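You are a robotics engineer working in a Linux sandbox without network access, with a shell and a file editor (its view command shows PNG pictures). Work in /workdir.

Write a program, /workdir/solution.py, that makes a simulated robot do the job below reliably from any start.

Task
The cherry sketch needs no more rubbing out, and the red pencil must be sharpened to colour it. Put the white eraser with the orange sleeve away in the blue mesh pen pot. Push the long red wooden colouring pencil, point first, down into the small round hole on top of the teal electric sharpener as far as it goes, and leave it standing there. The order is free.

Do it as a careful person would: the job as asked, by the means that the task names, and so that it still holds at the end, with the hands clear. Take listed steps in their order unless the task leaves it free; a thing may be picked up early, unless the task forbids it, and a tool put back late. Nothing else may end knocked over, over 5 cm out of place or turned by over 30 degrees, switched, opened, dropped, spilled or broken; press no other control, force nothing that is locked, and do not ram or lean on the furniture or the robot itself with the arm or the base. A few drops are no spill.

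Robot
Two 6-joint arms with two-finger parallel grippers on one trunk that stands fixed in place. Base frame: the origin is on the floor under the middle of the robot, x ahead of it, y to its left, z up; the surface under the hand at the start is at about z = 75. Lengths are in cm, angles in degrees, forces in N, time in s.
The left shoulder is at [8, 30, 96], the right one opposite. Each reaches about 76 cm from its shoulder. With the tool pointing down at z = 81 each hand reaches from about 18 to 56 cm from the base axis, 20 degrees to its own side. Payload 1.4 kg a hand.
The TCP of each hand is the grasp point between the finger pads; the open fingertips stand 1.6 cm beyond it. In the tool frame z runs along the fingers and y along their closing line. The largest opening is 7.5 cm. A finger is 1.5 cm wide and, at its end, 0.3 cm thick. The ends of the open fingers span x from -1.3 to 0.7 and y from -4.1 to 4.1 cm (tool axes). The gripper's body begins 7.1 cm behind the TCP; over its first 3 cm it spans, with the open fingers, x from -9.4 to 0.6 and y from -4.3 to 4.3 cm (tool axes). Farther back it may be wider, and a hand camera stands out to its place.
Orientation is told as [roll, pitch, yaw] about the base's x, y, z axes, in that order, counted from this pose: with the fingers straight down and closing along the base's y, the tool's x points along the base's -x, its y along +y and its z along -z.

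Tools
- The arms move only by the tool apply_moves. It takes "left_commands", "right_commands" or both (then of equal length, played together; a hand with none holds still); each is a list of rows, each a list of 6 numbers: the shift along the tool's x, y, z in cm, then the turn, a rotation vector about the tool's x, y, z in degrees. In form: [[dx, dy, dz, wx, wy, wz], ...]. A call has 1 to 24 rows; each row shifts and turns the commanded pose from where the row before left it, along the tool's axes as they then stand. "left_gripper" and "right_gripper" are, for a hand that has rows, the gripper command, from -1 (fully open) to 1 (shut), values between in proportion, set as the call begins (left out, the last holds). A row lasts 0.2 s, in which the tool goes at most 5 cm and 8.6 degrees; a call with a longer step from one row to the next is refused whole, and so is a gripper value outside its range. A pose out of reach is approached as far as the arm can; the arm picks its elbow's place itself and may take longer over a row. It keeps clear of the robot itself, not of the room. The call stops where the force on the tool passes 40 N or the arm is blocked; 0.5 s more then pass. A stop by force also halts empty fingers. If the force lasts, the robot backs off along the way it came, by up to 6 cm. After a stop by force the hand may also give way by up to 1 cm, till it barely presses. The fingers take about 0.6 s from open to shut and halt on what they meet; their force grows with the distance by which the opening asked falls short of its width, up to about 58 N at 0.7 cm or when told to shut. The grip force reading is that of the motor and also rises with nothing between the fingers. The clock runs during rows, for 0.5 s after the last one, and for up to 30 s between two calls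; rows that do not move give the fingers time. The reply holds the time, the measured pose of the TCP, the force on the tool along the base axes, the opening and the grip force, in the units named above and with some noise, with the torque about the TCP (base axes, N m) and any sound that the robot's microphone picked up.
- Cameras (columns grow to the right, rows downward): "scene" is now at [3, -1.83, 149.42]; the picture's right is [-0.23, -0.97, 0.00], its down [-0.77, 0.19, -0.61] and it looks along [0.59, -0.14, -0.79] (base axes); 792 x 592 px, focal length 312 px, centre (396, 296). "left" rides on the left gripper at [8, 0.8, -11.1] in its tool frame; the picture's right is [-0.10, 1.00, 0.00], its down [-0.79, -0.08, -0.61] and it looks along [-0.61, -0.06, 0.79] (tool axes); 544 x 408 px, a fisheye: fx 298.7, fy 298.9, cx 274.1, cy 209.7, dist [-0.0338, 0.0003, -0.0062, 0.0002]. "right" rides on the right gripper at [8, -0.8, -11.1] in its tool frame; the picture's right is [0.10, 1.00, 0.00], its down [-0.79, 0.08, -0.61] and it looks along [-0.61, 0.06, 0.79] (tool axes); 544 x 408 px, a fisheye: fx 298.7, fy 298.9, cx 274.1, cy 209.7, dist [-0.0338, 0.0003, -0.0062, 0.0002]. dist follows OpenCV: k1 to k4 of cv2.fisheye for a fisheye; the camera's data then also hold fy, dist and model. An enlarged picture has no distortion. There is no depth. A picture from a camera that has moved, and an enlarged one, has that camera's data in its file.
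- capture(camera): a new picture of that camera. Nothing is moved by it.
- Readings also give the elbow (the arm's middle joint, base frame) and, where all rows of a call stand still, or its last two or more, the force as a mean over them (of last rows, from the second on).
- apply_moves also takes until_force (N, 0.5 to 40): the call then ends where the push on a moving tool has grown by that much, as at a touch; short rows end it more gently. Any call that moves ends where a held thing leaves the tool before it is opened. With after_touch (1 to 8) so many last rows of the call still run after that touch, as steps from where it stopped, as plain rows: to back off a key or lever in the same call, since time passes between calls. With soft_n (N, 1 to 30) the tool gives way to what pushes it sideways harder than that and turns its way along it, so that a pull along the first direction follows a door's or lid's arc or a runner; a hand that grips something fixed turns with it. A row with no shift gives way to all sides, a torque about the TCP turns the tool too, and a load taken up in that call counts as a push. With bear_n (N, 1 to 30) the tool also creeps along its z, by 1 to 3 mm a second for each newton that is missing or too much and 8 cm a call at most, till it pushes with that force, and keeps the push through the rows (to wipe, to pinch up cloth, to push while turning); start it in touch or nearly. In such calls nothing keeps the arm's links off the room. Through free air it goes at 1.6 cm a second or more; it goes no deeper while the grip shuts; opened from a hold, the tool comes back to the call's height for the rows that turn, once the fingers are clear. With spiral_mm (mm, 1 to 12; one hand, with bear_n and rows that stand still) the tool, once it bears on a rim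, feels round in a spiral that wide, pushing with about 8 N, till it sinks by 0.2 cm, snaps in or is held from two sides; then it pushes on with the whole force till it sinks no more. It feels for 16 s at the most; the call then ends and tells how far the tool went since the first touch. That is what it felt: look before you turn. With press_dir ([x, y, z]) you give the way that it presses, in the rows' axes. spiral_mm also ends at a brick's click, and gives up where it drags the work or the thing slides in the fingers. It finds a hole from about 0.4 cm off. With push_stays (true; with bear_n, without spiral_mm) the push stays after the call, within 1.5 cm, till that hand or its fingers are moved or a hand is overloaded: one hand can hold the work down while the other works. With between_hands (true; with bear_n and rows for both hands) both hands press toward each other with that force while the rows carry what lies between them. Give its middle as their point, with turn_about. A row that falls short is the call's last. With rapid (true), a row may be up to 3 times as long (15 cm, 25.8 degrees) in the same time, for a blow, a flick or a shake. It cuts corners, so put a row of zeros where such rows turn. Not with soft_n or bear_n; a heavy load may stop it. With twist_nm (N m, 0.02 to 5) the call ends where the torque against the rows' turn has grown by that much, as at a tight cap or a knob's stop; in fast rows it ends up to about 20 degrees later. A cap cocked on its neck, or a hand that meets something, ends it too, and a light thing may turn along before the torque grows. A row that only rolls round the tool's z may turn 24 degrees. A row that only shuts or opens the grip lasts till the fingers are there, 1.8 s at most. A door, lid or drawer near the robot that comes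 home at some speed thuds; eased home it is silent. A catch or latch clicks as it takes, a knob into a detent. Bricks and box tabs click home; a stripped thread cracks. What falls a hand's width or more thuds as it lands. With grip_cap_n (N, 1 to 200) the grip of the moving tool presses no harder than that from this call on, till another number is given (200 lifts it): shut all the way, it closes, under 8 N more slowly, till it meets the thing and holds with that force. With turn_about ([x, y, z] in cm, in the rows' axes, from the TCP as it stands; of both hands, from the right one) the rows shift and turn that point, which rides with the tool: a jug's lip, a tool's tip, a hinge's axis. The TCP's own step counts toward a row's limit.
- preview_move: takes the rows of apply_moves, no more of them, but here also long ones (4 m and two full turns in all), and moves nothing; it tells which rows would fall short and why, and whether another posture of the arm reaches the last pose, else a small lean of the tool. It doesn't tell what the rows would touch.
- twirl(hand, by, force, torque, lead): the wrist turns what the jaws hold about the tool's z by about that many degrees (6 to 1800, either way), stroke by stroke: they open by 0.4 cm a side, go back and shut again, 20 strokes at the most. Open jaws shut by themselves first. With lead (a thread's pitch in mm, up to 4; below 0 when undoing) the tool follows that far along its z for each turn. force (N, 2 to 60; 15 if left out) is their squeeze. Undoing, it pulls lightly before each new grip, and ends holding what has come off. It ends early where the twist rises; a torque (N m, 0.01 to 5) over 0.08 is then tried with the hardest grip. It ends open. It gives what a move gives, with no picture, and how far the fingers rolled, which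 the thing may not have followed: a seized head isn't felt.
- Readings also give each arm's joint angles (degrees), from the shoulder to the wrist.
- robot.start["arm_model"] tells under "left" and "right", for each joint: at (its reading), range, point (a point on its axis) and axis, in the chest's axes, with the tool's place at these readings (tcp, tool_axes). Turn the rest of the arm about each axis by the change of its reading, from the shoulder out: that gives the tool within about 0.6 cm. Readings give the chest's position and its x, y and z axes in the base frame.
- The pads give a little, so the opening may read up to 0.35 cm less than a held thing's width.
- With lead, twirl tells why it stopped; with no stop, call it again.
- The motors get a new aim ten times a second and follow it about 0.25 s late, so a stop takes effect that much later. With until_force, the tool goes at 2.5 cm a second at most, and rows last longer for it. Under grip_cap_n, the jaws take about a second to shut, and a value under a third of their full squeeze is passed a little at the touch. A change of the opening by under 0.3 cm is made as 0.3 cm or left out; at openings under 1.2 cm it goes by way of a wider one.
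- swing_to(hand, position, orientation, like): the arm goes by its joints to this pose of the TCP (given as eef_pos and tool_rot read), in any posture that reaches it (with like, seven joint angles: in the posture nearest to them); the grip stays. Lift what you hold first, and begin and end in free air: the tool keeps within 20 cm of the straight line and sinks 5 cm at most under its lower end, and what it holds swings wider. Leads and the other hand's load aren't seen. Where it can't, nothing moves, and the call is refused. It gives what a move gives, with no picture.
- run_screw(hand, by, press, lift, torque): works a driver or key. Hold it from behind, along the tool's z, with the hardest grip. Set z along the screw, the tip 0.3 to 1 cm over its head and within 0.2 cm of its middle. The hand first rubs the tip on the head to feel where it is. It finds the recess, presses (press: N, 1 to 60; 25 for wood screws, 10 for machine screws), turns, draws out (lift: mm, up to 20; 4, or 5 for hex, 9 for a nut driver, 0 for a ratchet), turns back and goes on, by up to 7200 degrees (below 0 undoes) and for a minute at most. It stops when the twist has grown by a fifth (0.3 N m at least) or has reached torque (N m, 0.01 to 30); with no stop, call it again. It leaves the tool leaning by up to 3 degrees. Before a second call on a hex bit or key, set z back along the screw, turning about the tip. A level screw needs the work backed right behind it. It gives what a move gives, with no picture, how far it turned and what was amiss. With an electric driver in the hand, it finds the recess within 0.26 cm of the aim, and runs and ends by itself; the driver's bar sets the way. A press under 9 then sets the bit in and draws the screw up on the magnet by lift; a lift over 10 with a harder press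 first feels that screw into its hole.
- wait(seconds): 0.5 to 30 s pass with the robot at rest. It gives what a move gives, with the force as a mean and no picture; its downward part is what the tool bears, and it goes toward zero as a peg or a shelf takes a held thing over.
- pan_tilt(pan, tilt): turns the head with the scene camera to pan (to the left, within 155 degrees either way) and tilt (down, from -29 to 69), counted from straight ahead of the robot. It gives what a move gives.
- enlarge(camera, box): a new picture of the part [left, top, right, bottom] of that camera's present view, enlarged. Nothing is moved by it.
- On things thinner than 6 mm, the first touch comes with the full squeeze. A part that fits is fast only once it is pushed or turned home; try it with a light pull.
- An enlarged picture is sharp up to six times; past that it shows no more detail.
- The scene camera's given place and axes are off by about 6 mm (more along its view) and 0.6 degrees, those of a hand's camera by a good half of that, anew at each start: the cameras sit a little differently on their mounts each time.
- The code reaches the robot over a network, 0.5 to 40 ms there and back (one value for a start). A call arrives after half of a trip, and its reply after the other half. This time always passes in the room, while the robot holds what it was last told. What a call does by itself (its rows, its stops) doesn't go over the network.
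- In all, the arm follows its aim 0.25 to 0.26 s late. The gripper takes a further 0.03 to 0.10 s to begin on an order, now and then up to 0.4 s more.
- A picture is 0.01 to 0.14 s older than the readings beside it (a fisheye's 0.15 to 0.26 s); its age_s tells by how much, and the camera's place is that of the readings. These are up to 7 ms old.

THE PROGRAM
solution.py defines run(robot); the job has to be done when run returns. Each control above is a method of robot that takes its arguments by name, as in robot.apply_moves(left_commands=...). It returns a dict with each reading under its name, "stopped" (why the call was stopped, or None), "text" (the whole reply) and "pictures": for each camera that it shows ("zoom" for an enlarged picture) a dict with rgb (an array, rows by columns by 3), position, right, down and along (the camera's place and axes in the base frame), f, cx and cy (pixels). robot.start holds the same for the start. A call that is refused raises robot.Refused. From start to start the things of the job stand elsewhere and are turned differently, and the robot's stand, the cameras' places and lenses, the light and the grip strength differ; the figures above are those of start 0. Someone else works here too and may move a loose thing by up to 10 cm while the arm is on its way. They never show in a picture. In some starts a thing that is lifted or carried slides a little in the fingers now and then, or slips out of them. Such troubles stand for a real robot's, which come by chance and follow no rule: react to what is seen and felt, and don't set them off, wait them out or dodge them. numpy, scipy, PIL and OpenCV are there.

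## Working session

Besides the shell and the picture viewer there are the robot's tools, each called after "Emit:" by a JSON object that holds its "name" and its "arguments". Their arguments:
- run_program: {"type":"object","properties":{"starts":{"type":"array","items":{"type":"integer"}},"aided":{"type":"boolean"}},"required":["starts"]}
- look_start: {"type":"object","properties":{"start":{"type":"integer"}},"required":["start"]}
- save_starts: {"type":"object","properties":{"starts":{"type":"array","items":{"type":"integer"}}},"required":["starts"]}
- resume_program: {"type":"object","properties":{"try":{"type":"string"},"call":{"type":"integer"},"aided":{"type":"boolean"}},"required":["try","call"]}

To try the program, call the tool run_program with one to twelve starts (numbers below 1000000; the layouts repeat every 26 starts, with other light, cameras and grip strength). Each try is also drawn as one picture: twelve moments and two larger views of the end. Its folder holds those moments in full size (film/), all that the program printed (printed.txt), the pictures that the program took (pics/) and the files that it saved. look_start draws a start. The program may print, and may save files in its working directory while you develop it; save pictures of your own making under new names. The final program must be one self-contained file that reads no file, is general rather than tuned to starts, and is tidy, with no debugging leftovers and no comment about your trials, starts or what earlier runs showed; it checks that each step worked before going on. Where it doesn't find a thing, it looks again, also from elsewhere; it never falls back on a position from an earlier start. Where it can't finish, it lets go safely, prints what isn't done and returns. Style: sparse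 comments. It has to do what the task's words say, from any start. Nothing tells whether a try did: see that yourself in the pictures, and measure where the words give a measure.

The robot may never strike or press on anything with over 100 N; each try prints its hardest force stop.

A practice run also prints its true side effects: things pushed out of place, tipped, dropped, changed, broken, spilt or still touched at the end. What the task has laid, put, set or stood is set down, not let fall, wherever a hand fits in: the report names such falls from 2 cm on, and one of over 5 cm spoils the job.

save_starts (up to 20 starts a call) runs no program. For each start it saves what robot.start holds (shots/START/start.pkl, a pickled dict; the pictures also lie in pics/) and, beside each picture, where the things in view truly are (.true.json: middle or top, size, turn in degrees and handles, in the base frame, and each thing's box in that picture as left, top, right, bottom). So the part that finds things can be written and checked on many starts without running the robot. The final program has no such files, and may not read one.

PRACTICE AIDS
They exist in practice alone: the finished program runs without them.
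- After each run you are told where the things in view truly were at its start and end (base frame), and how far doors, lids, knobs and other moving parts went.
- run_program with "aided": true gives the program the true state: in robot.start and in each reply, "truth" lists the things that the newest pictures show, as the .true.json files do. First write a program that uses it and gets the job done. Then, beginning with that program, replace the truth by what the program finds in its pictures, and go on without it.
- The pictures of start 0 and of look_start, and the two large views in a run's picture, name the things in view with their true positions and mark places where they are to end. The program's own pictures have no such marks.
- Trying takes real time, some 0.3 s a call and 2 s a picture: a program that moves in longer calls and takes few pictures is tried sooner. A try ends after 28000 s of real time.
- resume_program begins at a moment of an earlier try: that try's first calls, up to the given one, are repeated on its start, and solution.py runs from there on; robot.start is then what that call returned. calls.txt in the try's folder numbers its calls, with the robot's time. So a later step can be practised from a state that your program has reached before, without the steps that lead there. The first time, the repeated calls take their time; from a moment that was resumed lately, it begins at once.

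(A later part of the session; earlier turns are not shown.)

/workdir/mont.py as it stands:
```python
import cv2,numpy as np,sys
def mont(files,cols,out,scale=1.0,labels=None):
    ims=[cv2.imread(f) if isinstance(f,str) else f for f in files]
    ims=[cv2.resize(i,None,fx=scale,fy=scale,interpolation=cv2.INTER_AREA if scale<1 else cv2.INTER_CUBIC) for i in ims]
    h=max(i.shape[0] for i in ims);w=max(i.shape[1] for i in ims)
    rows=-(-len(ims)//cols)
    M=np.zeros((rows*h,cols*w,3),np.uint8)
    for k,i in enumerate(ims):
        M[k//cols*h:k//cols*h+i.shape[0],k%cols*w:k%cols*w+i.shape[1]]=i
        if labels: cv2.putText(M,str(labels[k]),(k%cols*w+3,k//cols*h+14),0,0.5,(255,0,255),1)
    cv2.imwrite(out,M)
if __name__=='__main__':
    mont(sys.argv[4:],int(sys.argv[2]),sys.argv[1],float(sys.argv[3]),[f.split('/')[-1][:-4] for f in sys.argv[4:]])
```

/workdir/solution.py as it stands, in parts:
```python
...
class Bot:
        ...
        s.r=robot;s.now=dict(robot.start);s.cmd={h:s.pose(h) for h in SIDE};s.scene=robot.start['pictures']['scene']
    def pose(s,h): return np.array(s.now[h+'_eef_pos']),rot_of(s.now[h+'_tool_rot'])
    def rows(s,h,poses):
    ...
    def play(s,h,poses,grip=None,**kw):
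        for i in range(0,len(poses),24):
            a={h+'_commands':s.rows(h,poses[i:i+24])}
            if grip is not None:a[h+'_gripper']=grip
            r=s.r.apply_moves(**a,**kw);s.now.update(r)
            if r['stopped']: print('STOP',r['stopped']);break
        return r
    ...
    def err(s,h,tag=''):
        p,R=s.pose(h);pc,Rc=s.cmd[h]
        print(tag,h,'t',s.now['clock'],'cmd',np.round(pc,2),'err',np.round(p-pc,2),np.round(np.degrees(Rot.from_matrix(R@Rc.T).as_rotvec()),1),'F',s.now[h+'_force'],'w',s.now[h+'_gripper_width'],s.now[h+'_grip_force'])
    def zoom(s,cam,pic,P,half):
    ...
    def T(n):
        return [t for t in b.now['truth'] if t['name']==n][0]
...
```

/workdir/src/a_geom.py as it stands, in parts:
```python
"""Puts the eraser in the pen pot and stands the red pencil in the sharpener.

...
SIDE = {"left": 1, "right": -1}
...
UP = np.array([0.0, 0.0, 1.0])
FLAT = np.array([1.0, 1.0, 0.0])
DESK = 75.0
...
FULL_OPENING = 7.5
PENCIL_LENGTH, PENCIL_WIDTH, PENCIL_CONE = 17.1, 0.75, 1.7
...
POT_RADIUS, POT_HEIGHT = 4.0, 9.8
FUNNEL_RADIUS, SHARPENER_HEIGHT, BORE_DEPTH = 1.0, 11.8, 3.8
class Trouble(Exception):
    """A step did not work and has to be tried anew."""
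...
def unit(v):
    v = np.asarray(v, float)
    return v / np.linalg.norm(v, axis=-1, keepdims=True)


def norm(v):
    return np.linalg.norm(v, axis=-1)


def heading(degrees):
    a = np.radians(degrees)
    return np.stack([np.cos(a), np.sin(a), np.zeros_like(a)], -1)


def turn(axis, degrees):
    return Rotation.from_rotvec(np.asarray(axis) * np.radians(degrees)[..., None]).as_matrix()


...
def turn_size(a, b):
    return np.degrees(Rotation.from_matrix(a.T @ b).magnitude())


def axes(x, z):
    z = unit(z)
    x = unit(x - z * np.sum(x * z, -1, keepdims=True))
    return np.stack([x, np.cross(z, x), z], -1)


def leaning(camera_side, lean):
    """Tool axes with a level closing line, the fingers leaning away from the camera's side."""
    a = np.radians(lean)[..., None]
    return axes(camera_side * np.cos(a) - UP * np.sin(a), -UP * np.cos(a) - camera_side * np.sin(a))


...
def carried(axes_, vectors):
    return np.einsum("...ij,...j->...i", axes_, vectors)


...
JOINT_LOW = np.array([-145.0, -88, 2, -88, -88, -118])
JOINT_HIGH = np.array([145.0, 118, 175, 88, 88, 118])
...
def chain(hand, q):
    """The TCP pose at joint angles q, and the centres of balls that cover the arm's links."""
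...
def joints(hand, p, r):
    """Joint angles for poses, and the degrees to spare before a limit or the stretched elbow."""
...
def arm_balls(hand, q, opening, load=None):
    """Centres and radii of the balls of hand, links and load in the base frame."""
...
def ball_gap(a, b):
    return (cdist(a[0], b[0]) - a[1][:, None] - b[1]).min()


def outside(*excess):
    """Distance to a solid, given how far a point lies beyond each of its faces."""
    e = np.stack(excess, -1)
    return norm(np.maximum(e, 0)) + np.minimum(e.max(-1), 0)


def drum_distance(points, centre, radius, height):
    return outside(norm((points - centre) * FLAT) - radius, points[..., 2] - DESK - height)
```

```bash
cd /workdir; cat > src/c_rig.py <<'E'


# ---------------------------------------------------------------- moving

Sharpener = namedtuple("Sharpener", "mouth facing")


class Room:
    """What is known to stand on the desk."""

    def __init__(self):
        self.pot = None
        self.sharpener = None
        self.pencil_stands = False

    def gaps(self, centres, radii, without=None):
        """The distance of each ball from the nearest standing thing."""
        gap = np.full(centres.shape[:-1], 50.0)
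        if self.pot is not None and without != "pot":
            gap = np.minimum(gap, drum_distance(centres, self.pot, POT_RADIUS, POT_HEIGHT))
        if self.sharpener is not None and without != "sharpener":
            mouth, facing = self.sharpener
            along, across = (centres - mouth) @ facing, np.abs((centres - mouth) @ np.cross(UP, facing))
            body = outside(np.abs(along + 1.8) - 5.5, across - 4.2, centres[..., 2] - DESK - 8.6)
            tray = outside(np.abs(along - 4) - 1.5, across - 2, centres[..., 2] - DESK - 4.6)
            gap = np.minimum.reduce([gap, body, tray, drum_distance(centres, mouth, 3.0, SHARPENER_HEIGHT)])
            if self.pencil_stands:
                gap = np.minimum(gap, drum_distance(centres, mouth, 1.5, SHARPENER_HEIGHT + PENCIL_LENGTH))
        return gap - radii


class Arm:
    """One arm: its readings, the pose last commanded, and moves that keep clear of the room."""

    def __init__(self, robot, readings, room, name):
        self.robot, self.readings, self.room, self.name = robot, readings, room, name
        self.aim = self.pose
        self.opening = FULL_OPENING
        self.load = None
        self.partner = None
        self.camera_shift = np.zeros(3)

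    @property
    def pose(self):
        rot = Rotation.from_euler("xyz", self.readings[self.name + "_tool_rot"], degrees=True)
        return np.array(self.readings[self.name + "_eef_pos"]), rot.as_matrix() @ np.diag([-1.0, 1, -1])

    @property
    def width(self):
        return self.readings[self.name + "_gripper_width"]

    @property
    def q(self):
        return joints(self.name, *self.pose)[0]

    def balls(self, q=None, opening=None):
        return arm_balls(self.name, self.q if q is None else q,
                         self.opening if opening is None else opening, self.load)

    def play(self, poses, **options):
        """Sends the arm through the poses. Returns why it was stopped, or None."""
        for first in range(0, len(poses), 24):
            rows = []
            for p, r in poses[first:first + 24]:
                before, axes_ = self.aim
                spin = Rotation.from_matrix(axes_.T @ r).as_rotvec(degrees=True)
                rows.append([round(float(v), 4) for v in (*(axes_.T @ (p - before)), *spin)])
                self.aim = p, r
            reply = self.robot.apply_moves(**{self.name + "_commands": rows}, **options)
            self.readings.update(reply)
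            trace(self, reply, options)
            if reply["stopped"]:
                self.aim = self.pose
                return reply["stopped"]
        return None

    def slide(self, p, r=None, step=1.5, **options):
        """Moves the commanded pose along a straight line and lets the arm come to rest."""
        p0, r0 = self.aim
        spin = Rotation.from_matrix(r0.T @ (r0 if r is None else r)).as_rotvec()
        count = int(max(norm(p - p0) / step, np.degrees(norm(spin)) / 4)) + 1
        shares = [*(np.arange(1, count + 1) / count), 1.0]
        return self.play([(p0 + (p - p0) * t, r0 @ Rotation.from_rotvec(spin * t).as_matrix()) for t in shares],
                         **options)

    def shift(self, by, **options):
        return self.slide(self.aim[0] + by, **options)

    def settle(self, p, r=None, within=0.15, tries=4):
        """Brings the measured pose to p, against the sag and friction of the joints."""
        for _ in range(tries):
            miss = p - self.pose[0]
            if norm(miss) < within and (r is None or turn_size(r, self.pose[1]) < 1.5):
                return
            aim = self.aim[0] + miss
            aim = p + (aim - p) * min(1.0, 2.0 / max(norm(aim - p), 1e-6))
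            if self.slide(aim, r):
                raise Trouble("the %s arm was stopped" % self.name)
            r = None

    def grip(self, opening):
        self.play([self.aim] * 3, **{self.name + "_gripper": float(1 - 2 * opening / FULL_OPENING)})
        self.opening = max(opening, self.width)

    def clearance(self, q):
        """For each row of joint angles, the least distance to desk, standing things and other arm."""
        centres, radii = self.balls(q)
        gap = np.minimum(self.room.gaps(centres, radii), centres[..., 2] - radii - DESK - 1.0).min(-1)
        other = self.partner.balls()
        return np.minimum(gap, [ball_gap((c, radii), other) - 0.5 for c in centres])

    def route(self, start, goal):
        """A clear chain of joint angles from start to goal."""
        def filled(stops):
            counts = [int(np.abs(b - a).max() / 3) + 2 for a, b in zip(stops, stops[1:])]
            return np.vstack([np.linspace(a, b, n) for a, b, n in zip(stops, stops[1:], counts)])

        raised = np.array([0, -1.0, 0, 0, 0, 0])
        heights = sorted(((a, b) for a in (0, 6, 12, 20, 30) for b in (0, 6, 12, 20, 30)), key=sum)
        options = [[start, start + raised * a, goal + raised * b, goal] for a, b in heights]
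        rng = np.random.default_rng(0)
        for _ in range(150):
            middle = (start + goal) / 2 + raised * 12 + rng.normal(0, 18, 6)
            options.append([start, start + raised * rng.uniform(0, 12), np.clip(middle, JOINT_LOW, JOINT_HIGH),
                            goal + raised * rng.uniform(0, 12), goal])
        ends = self.clearance(np.array([start, goal]))
        best, best_excess = None, -1.5
        for stops in options:
            path = filled(stops)
            tcp = chain(self.name, path)[0]
            needed = np.minimum.reduce([np.full(len(path), 2.5), ends[0] - 0.2 + 0.15 * norm(tcp - tcp[0]),
                                        ends[1] - 0.2 + 0.15 * norm(tcp - tcp[-1])])
            gap = self.clearance(path)
            excess = (gap - needed).min()
            if excess >= 0:
                return path
            if excess > best_excess and gap.min() > min(1.0, ends.min() - 0.2):
                best, best_excess = path, excess
        if best is None:
            raise Trouble("no clear way for the %s arm" % self.name)
        return best

    def travel(self, p, r):
        """Goes to a pose by a clear way, starting and ending gently."""
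        if norm(self.aim[0] - self.pose[0]) > 2.5 or turn_size(self.aim[1], self.pose[1]) > 6:
            self.aim = self.pose
        path = self.route(joints(self.name, *self.aim)[0], joints(self.name, p, r)[0])
        tcp, tool, _ = chain(self.name, path)
        spins = Rotation.from_matrix(np.swapaxes(tool[:-1], 1, 2) @ tool[1:]).magnitude()
        pace = 1.0 if self.load is None else 0.75
        effort = np.r_[0, np.cumsum(np.maximum(norm(np.diff(tcp, axis=0)) / 4, np.degrees(spins) / 7) / pace + 1e-6)]
        count = int(effort[-1]) + 3
        speed = np.minimum(1, (np.minimum(np.arange(count), np.arange(count)[::-1]) + 0.5) / 2)
        marks = effort[-1] * np.cumsum(speed) / speed.sum()
        tcp, tool, _ = chain(self.name, np.stack([np.interp(marks, effort, column) for column in path.T], -1))
        if self.play([*zip(tcp, tool), (tcp[-1], tool[-1])]):
            raise Trouble("the %s arm was stopped on its way" % self.name)

    def park(self):
        """Takes the arm aside, out of the scene camera's view of the desk."""
        p, r, _ = chain(self.name, np.array([28.0 * SIDE[self.name], 8, 105, 47, 0, 0]))
        if norm(p - self.pose[0]) > 3:
            self.travel(p, r)
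E
cat > src/dbg.py <<'E'
import pickle as _pk
_log=open('log.txt','w')
np.set_printoptions(precision=2,suppress=True,linewidth=200)
def log(*a): print(*a,file=_log,flush=True)
def truth(readings,n):
    t=[t for t in readings.get('truth',[]) if t['name']==n];return t[0] if t else None
def trace(arm,reply,options):
    p,r=arm.pose;pc,rc=arm.aim
    t=truth(reply,'blunt colouring pencil')
    extra=[l for l in reply['text'].split('\n') if not l.startswith(('left','right','chest','head pan','clock'))]
    log('   mv',arm.name[0],reply['clock'],'at',p,'err',p-pc,round(turn_size(r,rc),1),'F',reply[arm.name+'_force'],'w',arm.width,options or '',reply['stopped'] or '',extra or '',(t['centre'],t['tilt'],t['foot_top_z']) if t else '')
E
cat > e3.py <<'E'
def grip_axes(u,roll,a):
    down=unit(-UP+u*u[...,2:]);n=carried(turn(u,roll),down);a=np.radians(a)[...,None]
    return axes(u*np.cos(a)-n*np.sin(a),u*np.sin(a)+n*np.cos(a))
def project(pic,P):
    d=(np.asarray(P,float)-pic['position'])@np.array([pic['right'],pic['down'],pic['along']]).T
    if pic.get('model')=='fisheye':
        r=np.hypot(d[...,0],d[...,1]);t=np.arctan2(r,d[...,2]);k=pic['dist']
        s=t*(1+k[0]*t**2+k[1]*t**4+k[2]*t**6+k[3]*t**8)/np.maximum(r,1e-9)
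    else: s=1/d[...,2]
    return np.stack([pic['cx']+pic['f']*d[...,0]*s,pic['cy']+pic.get('fy',pic['f'])*d[...,1]*s],-1)
def run(robot):
    rd=dict(robot.start);room=Room();L=Arm(robot,rd,room,'left');R=Arm(robot,rd,room,'right');L.partner,R.partner=R,L
    sc=robot.start['pictures']['scene']
    def zoom(cam,pic,P,half):
        u,v=project(pic,P);H,W=pic['rgb'].shape[:2];k=.75 if cam=='scene' else 1
        return robot.enlarge(camera=cam,box=[int(max(0,u-half)),int(max(0,v-half*k)),int(min(W,u+half)),int(min(H,v+half*k))])['pictures']['zoom']
    room.pot=np.array(truth(rd,'pen pot')['centre']);m=truth(rd,"sharpener's mouth");mouth=np.array(m['top'])+[0,0,3.8]
    room.sharpener=Sharpener(mouth,heading(m['yaw']-90.))
    L.park();R.park();robot.capture(camera='scene');robot.capture(camera='left');robot.capture(camera='right')
    c=np.array(truth(rd,'blunt colouring pencil')['centre']);u=-X;L1=4.2
    g=(c+u*(8.55-L1))*FLAT+UP*DESK
    for lean in range(15,50,3):
        r=leaning(u,lean);p=g-r@[0.3,0,1.6]
        if joints('right',p+UP*4,r)[1]>4:break
    R.grip(3);R.travel(p+UP*4,r);R.settle(p+UP*4);robot.capture(camera='right')
    R.slide(R.aim[0]*FLAT+UP*(p[2]+1));R.settle(p*FLAT+UP*R.pose[0][2]);R.slide(R.aim[0]*FLAT+UP*(p[2]-1.6));robot.capture(camera='right')
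    R.slide(R.aim[0]*FLAT+UP*(R.pose[0][2]-.6));R.grip(0);robot.capture(camera='right');zoom('scene',sc,c,60)
    R.shift(UP*5);robot.capture(camera='right')
    P=np.array([48,3,88.]);u=heading(255.)*np.cos(np.radians(30))-UP*np.sin(np.radians(30))
    r1=grip_axes(u,np.array(15.),np.array(-lean*1.));r2=grip_axes(u,np.array(90.),np.array(35.))
    p1=P+u*3.2-r1@[0,0,1.2];p2=P-u*3.2+r2@[0,0,.5]
    R.travel(p1,r1);R.settle(p1);L.grip(4)
    L.travel(p2-r2[:,2]*5,r2);robot.capture(camera='left');L.slide(p2);L.settle(p2);robot.capture(camera='left');robot.capture(camera='right');zoom('scene',sc,P,70)
    L.grip(0);R.grip(3);R.shift(-r1[:,2]*5);robot.capture(camera='left')
    w=mouth+heading(265.)*22+UP*10;look=unit(mouth+UP*4-w);rw=axes(-UP,look)@turn(Y,np.array(15.))
    pw=w-rw@[8,-.8,-11.1]-look*10
    log(joints('right',pw,rw));R.grip(7.5);R.travel(pw,rw)
    r=leaning(-heading(-40.),np.array(55.));p=mouth+UP*(10.6+1.5)+r@[0,0,.5]
    L.travel(p+UP*2,r);L.slide(p);L.settle(p)
    pic=robot.capture(camera='right')['pictures']['right'];zoom('right',pic,mouth+UP*5,100);zoom('right',pic,mouth+UP,45);robot.capture(camera='left');zoom('scene',sc,mouth+UP*6,66)
    t=truth(rd,'blunt colouring pencil');log(t)
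    for k in range(8):
        L.shift(-UP*1)
        if k in(1,3,7):zoom('right',pic,mouth+UP*5,100)
    L.play([L.aim]*5,bear_n=12,press_dir=(L.aim[1].T@-UP).tolist());zoom('right',pic,mouth+UP*5,100)
    L.aim=L.pose
    L.grip(3);zoom('right',pic,mouth+UP*5,100);L.shift(heading(140.)*6+UP*2);zoom('scene',sc,mouth+UP*6,66)
E
cat src/a_geom.py src/c_rig.py src/dbg.py e3.py > solution.py
```

```text
(no output)
```

Emit:
{"name": "run_program", "arguments": {"starts": [6], "aided": true}}

```text
start 6: the program ran to its end; ended at 57 s after 63 calls; force stops 0; side effects: none; picture: runs/006_start6/film.png
truly, at the start (base frame, cm): eraser middle [51.0, -4.4, 75.6], turned 38.0 degrees; pen pot middle [42.8, -16.7, 79.9], turned 101.0 degrees; blunt colouring pencil middle [48.4, 3.0, 75.4], turned -90.0 degrees; sharpener's mouth top [57.4, 17.5, 83.0], turned 102.0 degrees; electric pencil sharpener middle [55.6, 17.1, 80.9], turned 102.0 degrees; felt pen cap middle [66.1, -20.1, 75.6], turned -3.0 degrees; wine felt pen cap middle [67.5, -20.3, 75.6], turned 87.0 degrees; felt pen cap middle [68.9, -20.2, 75.6], turned -3.0 degrees; felt pen middle [66.4, -14.4, 75.6], turned -3.0 degrees; felt pen cap middle [70.2, -20.1, 75.6], turned -3.0 degrees; wine felt pen middle [67.8, -14.5, 75.6], turned 87.0 degrees; felt pen cap middle [71.8, -20.3, 75.6], turned -3.0 degrees; felt pen middle [69.2, -14.4, 75.6], turned -3.0 degrees; lime felt pen cap middle [73.1, -20.4, 75.6], turned -4.0 degrees; pencil sketch of cherries middle [73.5, 23.5, 75.0], its own corners [[62.5, 30.1, 75.0], [63.5, 15.4, 75.0], [84.5, 16.9, 75.0], [83.5, 31.6, 75.0]], 100% lying open; felt pen middle [70.6, -14.4, 75.6], turned -3.0 degrees
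truly, at the end (base frame, cm): eraser middle [51.0, -4.4, 75.6], turned 38.0 degrees; pen pot middle [42.8, -16.7, 79.9], turned 101.0 degrees; blunt colouring pencil middle [57.9, 17.3, 91.6], turned -44.0 degrees; sharpener's mouth top [57.4, 17.5, 83.0], turned 102.0 degrees; electric pencil sharpener middle [55.6, 17.1, 80.9], turned 102.0 degrees; pencil sketch of cherries middle [73.5, 23.5, 75.0], its own corners [[62.5, 30.1, 75.0], [63.5, 15.4, 75.0], [84.5, 16.9, 75.0], [83.5, 31.6, 75.0]], 100% lying open; felt pen middle [66.4, -14.4, 75.6], turned -3.0 degrees; dot-to-dot sheet middle [73.0, 5.0, 75.0], its own corners [[62.9, 13.0, 75.0], [62.1, -1.8, 75.0], [83.1, -2.9, 75.0], [83.8, 11.9, 75.0]], 100% lying open; wine felt pen middle [67.8, -14.5, 75.6], turned 87.0 degrees; felt pen middle [69.2, -14.4, 75.6], turned -3.0 degrees; felt pen middle [70.6, -14.4, 75.6], turned -3.0 degrees; felt pen middle [72.1, -14.5, 75.6], turned -3.0 degrees; felt pen cap middle [75.2, -9.7, 75.6], turned -4.0 degrees; lime felt pen middle [73.5, -14.6, 75.6], turned -4.0 degrees; felt pen cap middle [66.1, -20.1, 75.6], turned -3.0 degrees; left table drawer middle [58.7, 0.0, 65.5], slid to 0.0 (shut 0.0, open 32.0)
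truly, parts that move: right table drawer slides from 0 (shut) to 320 (open) mm: 0 at the start, 0 to 0 on the way, 0 at the end; left table drawer slides from 0 (shut) to 320 (open) mm: 0 at the start, 0 to 0 on the way, 0 at the end
```

```bash
cd /workdir; cut -c1-230 runs/006_start6/log.txt | tail -32; python3 mont.py v/a.png 5 0.6 $(ls runs/006_start6/pics/*.png | tail -n +4)
```

```text
   mv r 17.0 at [43.3   2.41 80.05] err [-0.51 -0.48 -1.39] 2.1 F [-1.3, -1.9, -2.3] w 0.67    ([47.7, 1.7, 78.1], 88, [77.4, 78.8])
   mv r 20.5 at [46.64 -0.37 86.53] err [-0.14  0.03 -0.68] 1.2 F [3.3, 2.9, -0.7] w 0.67    ([48.3, 3.4, 86.5], 117, [82.2, 90.8])
   mv r 21.4 at [46.55 -0.51 86.92] err [-0.37 -0.08 -0.98] 1.5 F [-0.3, 0.4, -2.9] w 0.67    ([48.2, 3.3, 86.9], 117, [82.6, 91.1])
   mv r 22.4 at [46.93 -0.34 87.5 ] err [-0.22 -0.02 -0.69] 1.0 F [-1.1, 0.4, -1.3] w 0.67    ([48.6, 3.4, 87.5], 117, [83.2, 91.8])
   mv r 23.2 at [46.93 -0.33 87.5 ] err [-0.06  0.05 -0.41] 0.9 F [1.3, 3.3, -0.7] w 0.67    ([48.6, 3.4, 87.5], 117, [83.2, 91.8])
   mv r 24.1 at [46.77 -0.45 87.19] err [-0.07 -0.   -0.43] 1.1 F [3.0, 3.6, -0.9] w 0.67    ([48.4, 3.3, 87.2], 117, [82.9, 91.5])
   mv l 25.4 at [36.55 46.27 93.64] err [-0.05  0.   -0.37] 0.6 F [1.9, 1.5, -0.7] w 4.0 {'left_gripper': -0.06666666666666665}   ([48.4, 3.3, 87.2], 117, [82.9, 91.5])
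   mv l 29.0 at [46.    8.88 91.32] err [0.26 0.09 0.43] 0.8 F [0.0, 1.8, 0.9] w 4.0    ([48.4, 3.3, 87.2], 117, [82.9, 91.5])
   mv l 30.5 at [48.81  5.41 89.55] err [-0.24  0.08  0.09] 0.2 F [-3.3, 1.5, 1.1] w 4.0    ([48.4, 3.3, 87.2], 117, [82.9, 91.5])
   mv l 31.4 at [49.15  5.3  89.59] err [-0.14  0.05  0.23] 0.4 F [-2.1, 1.5, 1.5] w 4.0    ([48.4, 3.3, 87.2], 117, [82.9, 91.5])
   mv l 32.3 at [49.14  5.3  89.41] err [-0.05  0.02  0.18] 0.3 F [-2.0, 1.2, 1.4] w 4.0    ([48.4, 3.3, 87.2], 117, [82.9, 91.5])
   mv l 33.6 at [49.22  5.46 89.18] err [ 0.03  0.18 -0.05] 0.9 F [-1.6, 0.2, 2.0] w 0.6 {'left_gripper': 1.0}   ([48.4, 3.2, 87.3], 120, [82.6, 92.0])
   mv r 34.9 at [46.8  -0.49 87.21] err [-0.04 -0.04 -0.41] 0.9 F [2.2, 2.6, -0.7] w 3.0 {'right_gripper': 0.19999999999999996}   ([48.4, 3.2, 87.3], 120, [82.7, 92.0])
   mv r 36.4 at [44.97 -3.27 90.62] err [ 0.23  0.19 -0.39] 0.4 F [3.2, 4.0, -0.6] w 3.0    ([48.4, 3.2, 87.3], 120, [82.7, 92.0])
(array([ 20.05,  49.93,  40.26,  53.84, -51.49, -47.15]), np.float64(9.897246168563068))
   mv r 37.9 at [44.88 -3.3  90.6 ] err [ 0.14  0.16 -0.41] 0.4 F [3.3, 2.6, -0.5] w 7.46 {'right_gripper': -1.0}   ([48.4, 3.2, 87.3], 120, [82.7, 92.0])
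   mv r 40.1 at [ 54.87  -0.41 101.08] err [-0.16 -0.02  0.33] 0.7 F [-7.4, -0.9, -3.1] w 7.46    ([48.4, 3.2, 87.3], 120, [82.7, 92.0])
   mv l 43.2 at [57.61 16.97 99.53] err [-0.1  -0.27 -1.08] 1.2 F [0.3, -0.1, -2.1] w 0.57    ([56.9, 17.1, 96.0], 177, [87.4, 104.6])
   mv l 44.3 at [57.82 16.98 98.6 ] err [ 0.11 -0.26 -0.01] 0.4 F [4.5, -0.6, 1.3] w 0.57    ([57.2, 17.1, 95.1], 178, [86.6, 103.7])
   mv l 45.2 at [57.82 17.23 98.52] err [ 0.21 -0.26 -0.11] 0.3 F [4.2, -0.9, 1.5] w 0.57    ([57.2, 17.4, 95.0], 178, [86.5, 103.6])
{'name': 'blunt colouring pencil', 'centre': [57.2, 17.4, 95.0], 'size': [0.8, 0.7, 17.1], 'yaw': -31.0, 'tilt': 178, 'foot_top_z': [86.5, 103.6]}
   mv l 46.2 at [57.84 17.31 97.9 ] err [ 0.23 -0.18  0.27] 0.3 F [2.7, -1.2, 1.7] w 0.57    ([57.2, 17.5, 94.4], 178, [85.9, 103.0])
   mv l 47.1 at [57.84 17.32 97.12] err [ 0.23 -0.17  0.49] 0.7 F [2.0, 0.0, 1.9] w 0.57    ([57.3, 17.5, 93.7], 179, [85.1, 102.2])
   mv l 48.0 at [57.84 17.44 96.46] err [ 0.23 -0.05  0.83] 1.0 F [0.9, -1.6, 2.2] w 0.57    ([57.3, 17.6, 93.1], 179, [84.5, 101.6])
   mv l 48.9 at [57.85 17.44 95.46] err [ 0.24 -0.05  0.83] 1.0 F [-0.6, -0.3, 1.7] w 0.57    ([57.3, 17.6, 92.0], 179, [83.5, 100.6])
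   mv l 49.8 at [57.95 17.36 95.06] err [ 0.34 -0.13  1.43] 1.5 F [1.1, 0.1, 3.2] w 0.57    ([57.4, 17.5, 91.6], 179, [83.1, 100.2])
   mv l 50.7 at [58.17 17.16 95.  ] err [ 0.56 -0.33  2.37] 2.9 F [0.9, 0.7, 6.3] w 0.55    ([57.6, 17.4, 91.6], 179, [83.1, 100.2])
   mv l 51.6 at [58.31 17.14 94.93] err [ 0.7  -0.35  3.3 ] 3.7 F [-4.1, 0.0, 8.0] w 0.55    ([57.7, 17.4, 91.6], 178, [83.1, 100.2])
   mv l 52.5 at [58.47 16.99 94.92] err [ 0.86 -0.5   4.29] 5.0 F [-2.3, 2.0, 10.4] w 0.55    ([57.8, 17.4, 91.7], 177, [83.1, 100.2])
   mv l 54.0 at [58.62 16.9  94.9 ] err [ 1.01 -0.59  4.27] 6.0 F [-4.9, 2.0, 11.6] w 0.55 {'bear_n': 12, 'press_dir': [0.8191520442889916, 7.84258480788681e-18, 0.5735764363510462]}   ([58.0, 17.3, 91.7], 177, [83.1, 100.3])
   mv l 55.3 at [57.77 17.48 90.55] err [-0.85  0.58 -4.35] 5.6 F [0.6, 0.5, 1.0] w 3.05 {'left_gripper': 0.19999999999999996}   ([57.9, 17.3, 91.6], 175, [83.1, 100.2])
   mv l 57.0 at [53.53 21.18 92.37] err [-0.49  0.42 -4.53] 6.2 F [3.6, -1.4, -0.4] w 3.05    ([57.9, 17.3, 91.6], 175, [83.1, 100.2])
```

View /workdir/v/a.png

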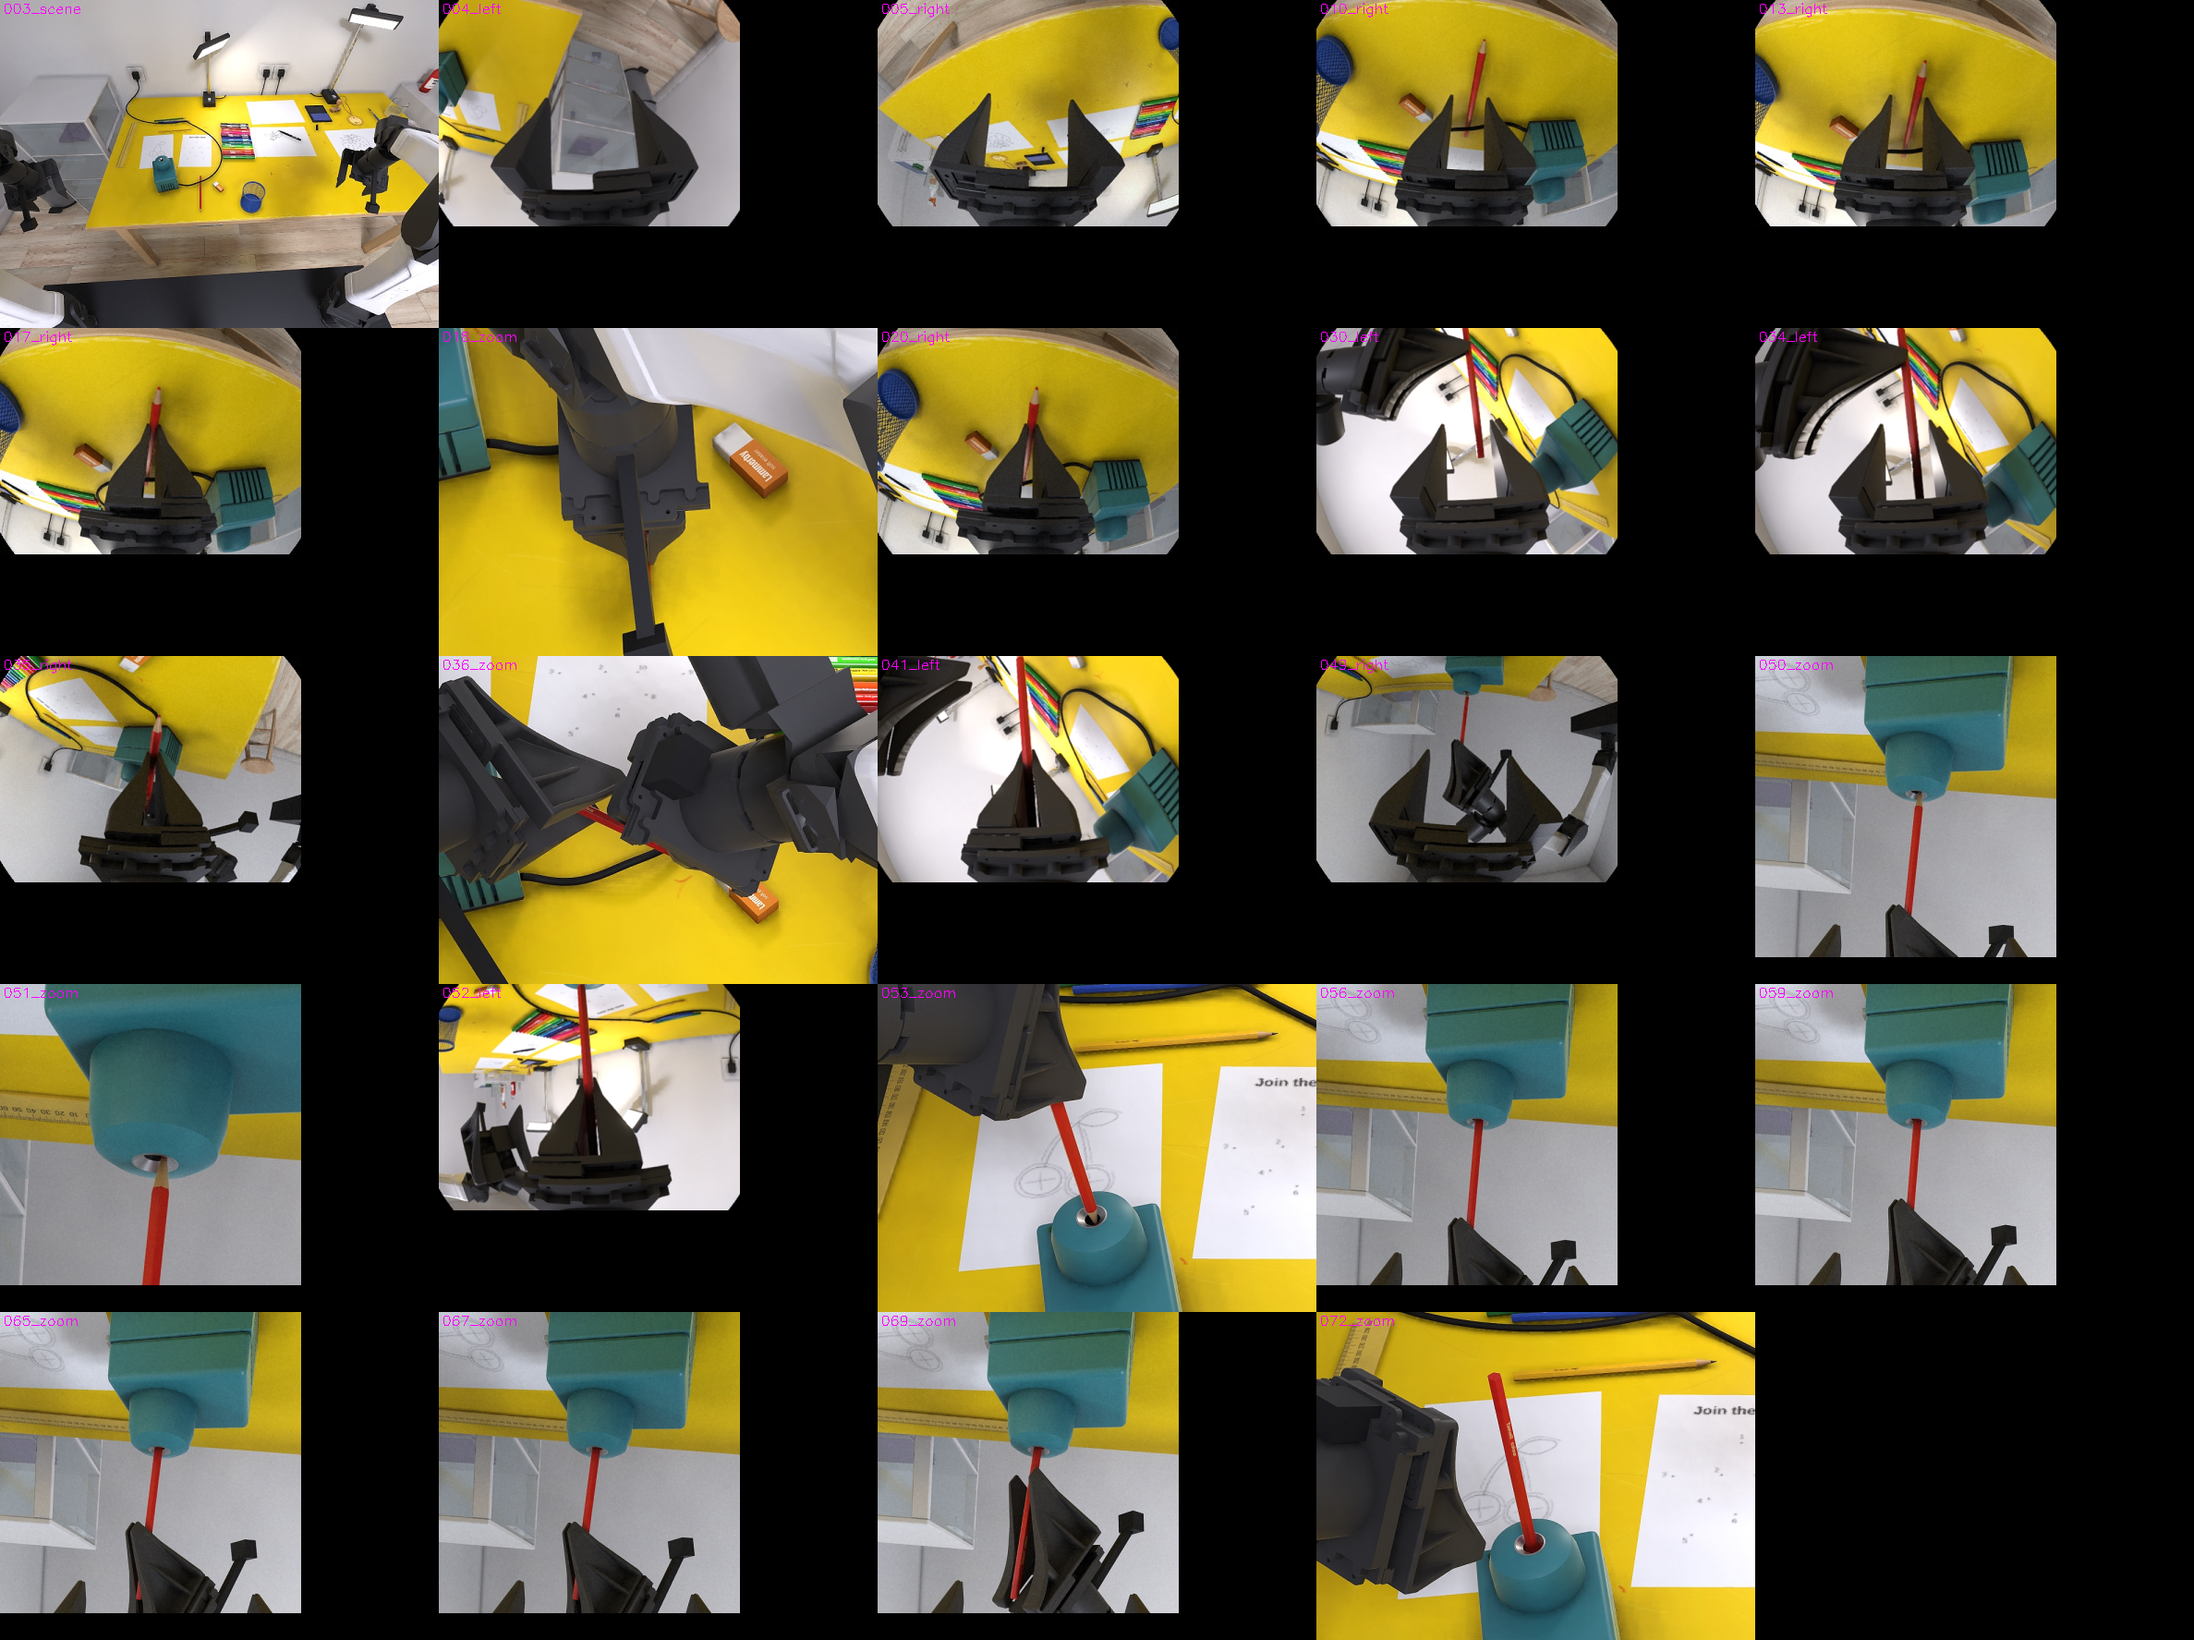

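```bash
cd /workdir; cat > hs.py <<'E'
import pickle,cv2,numpy as np,json
from mont import mont
out=[]
for c in ('scene','left','right'):
    rows=[]
    for s in range(40):
        im=pickle.load(open(f'shots/{s}/start.pkl','rb'))['pictures'][c]['rgb']
        T={t['name']:t for t in json.load(open(f'shots/{s}/pics/000_{c}.true.json'))['things']}
        h=cv2.cvtColor(im.astype(np.float32)/255,cv2.COLOR_RGB2HSV)
        def med(m): return np.median(h[m],0) if m.sum()>25 else np.full(3,np.nan)
        H,S,V=h[...,0],h[...,1],h[...,2];H[H>320]-=360
        def box(n):
            m=np.zeros(H.shape,bool)
            if n in T and 'box' in T[n]:
                l,t,r,b=T[n]['box'];m[max(t-5,0):b+5,max(l-5,0):r+5]=1
            return m
        rows.append(np.r_[med((H>38)&(H<70)&(S>.6)&(V>.3)),med(box('electric pencil sharpener')&(H>140)&(H<215)&(S>.3)&(V>.12)),med(box('pen pot')&(H>205)&(H<260)&(S>.4)&(V>.15)),med(box('blunt colouring pencil')&(H<15)&(S>.6)&(V>.15)),med(box('eraser')&(H>10)&(H<33)&(S>.6)&(V>.15))])
    rows=np.array(rows);np.set_printoptions(precision=2,suppress=True,linewidth=200)
    print(c,'desk teal blue red orange');print(np.nanmin(rows,0));print(np.nanmedian(rows,0));print(np.nanmax(rows,0))
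E
python3 hs.py; python3 -c "
from mont import *
mont([f'shots/{s}/pics/000_{c}.png' for s in (1,4,8,14,17,19,23,34) for c in ('left','right')],4,'v/a.png',0.7)"
```

```text
scene desk teal blue red orange
[ 46.74   0.87   0.69 180.     0.46   0.32 222.08   0.63   0.36   9.91   0.83   0.53  26.62   0.66   0.5 ]
[ 49.97   0.89   0.82 187.04   0.52   0.37 223.74   0.68   0.43  11.96   0.88   0.63  29.05   0.72   0.79]
[ 56.     0.91   0.91 195.     0.63   0.44 225.     0.77   0.53  14.28   0.95   0.7   31.16   0.79   0.89]
left desk teal blue red orange
[ 46.77   0.86   0.57 155.45   0.37   0.2  222.5    0.53   0.33   6.     0.85   0.35  24.91   0.71   0.32]
[ 49.91   0.91   0.69 181.3    0.47   0.31 223.74   0.63   0.41   9.33   0.9    0.48  27.38   0.9    0.47]
[ 57.65   0.92   0.81 194.77   0.56   0.47 226.07   0.69   0.53  13.39   0.95   0.58  30.59   0.99   0.84]
right desk teal blue red orange
[ 44.93   0.88   0.55 151.03   0.37   0.21 222.     0.46   0.29   7.47   0.78   0.36  24.21   0.69   0.23]
[ 50.54   0.9    0.82 165.8    0.43   0.31 223.75   0.65   0.41  10.28   0.88   0.57  28.82   0.82   0.66]
[ 55.07   0.92   1.   180.     0.53   0.42 227.06   0.71   0.53  13.43   0.95   0.77  31.53   0.93   0.91]
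```

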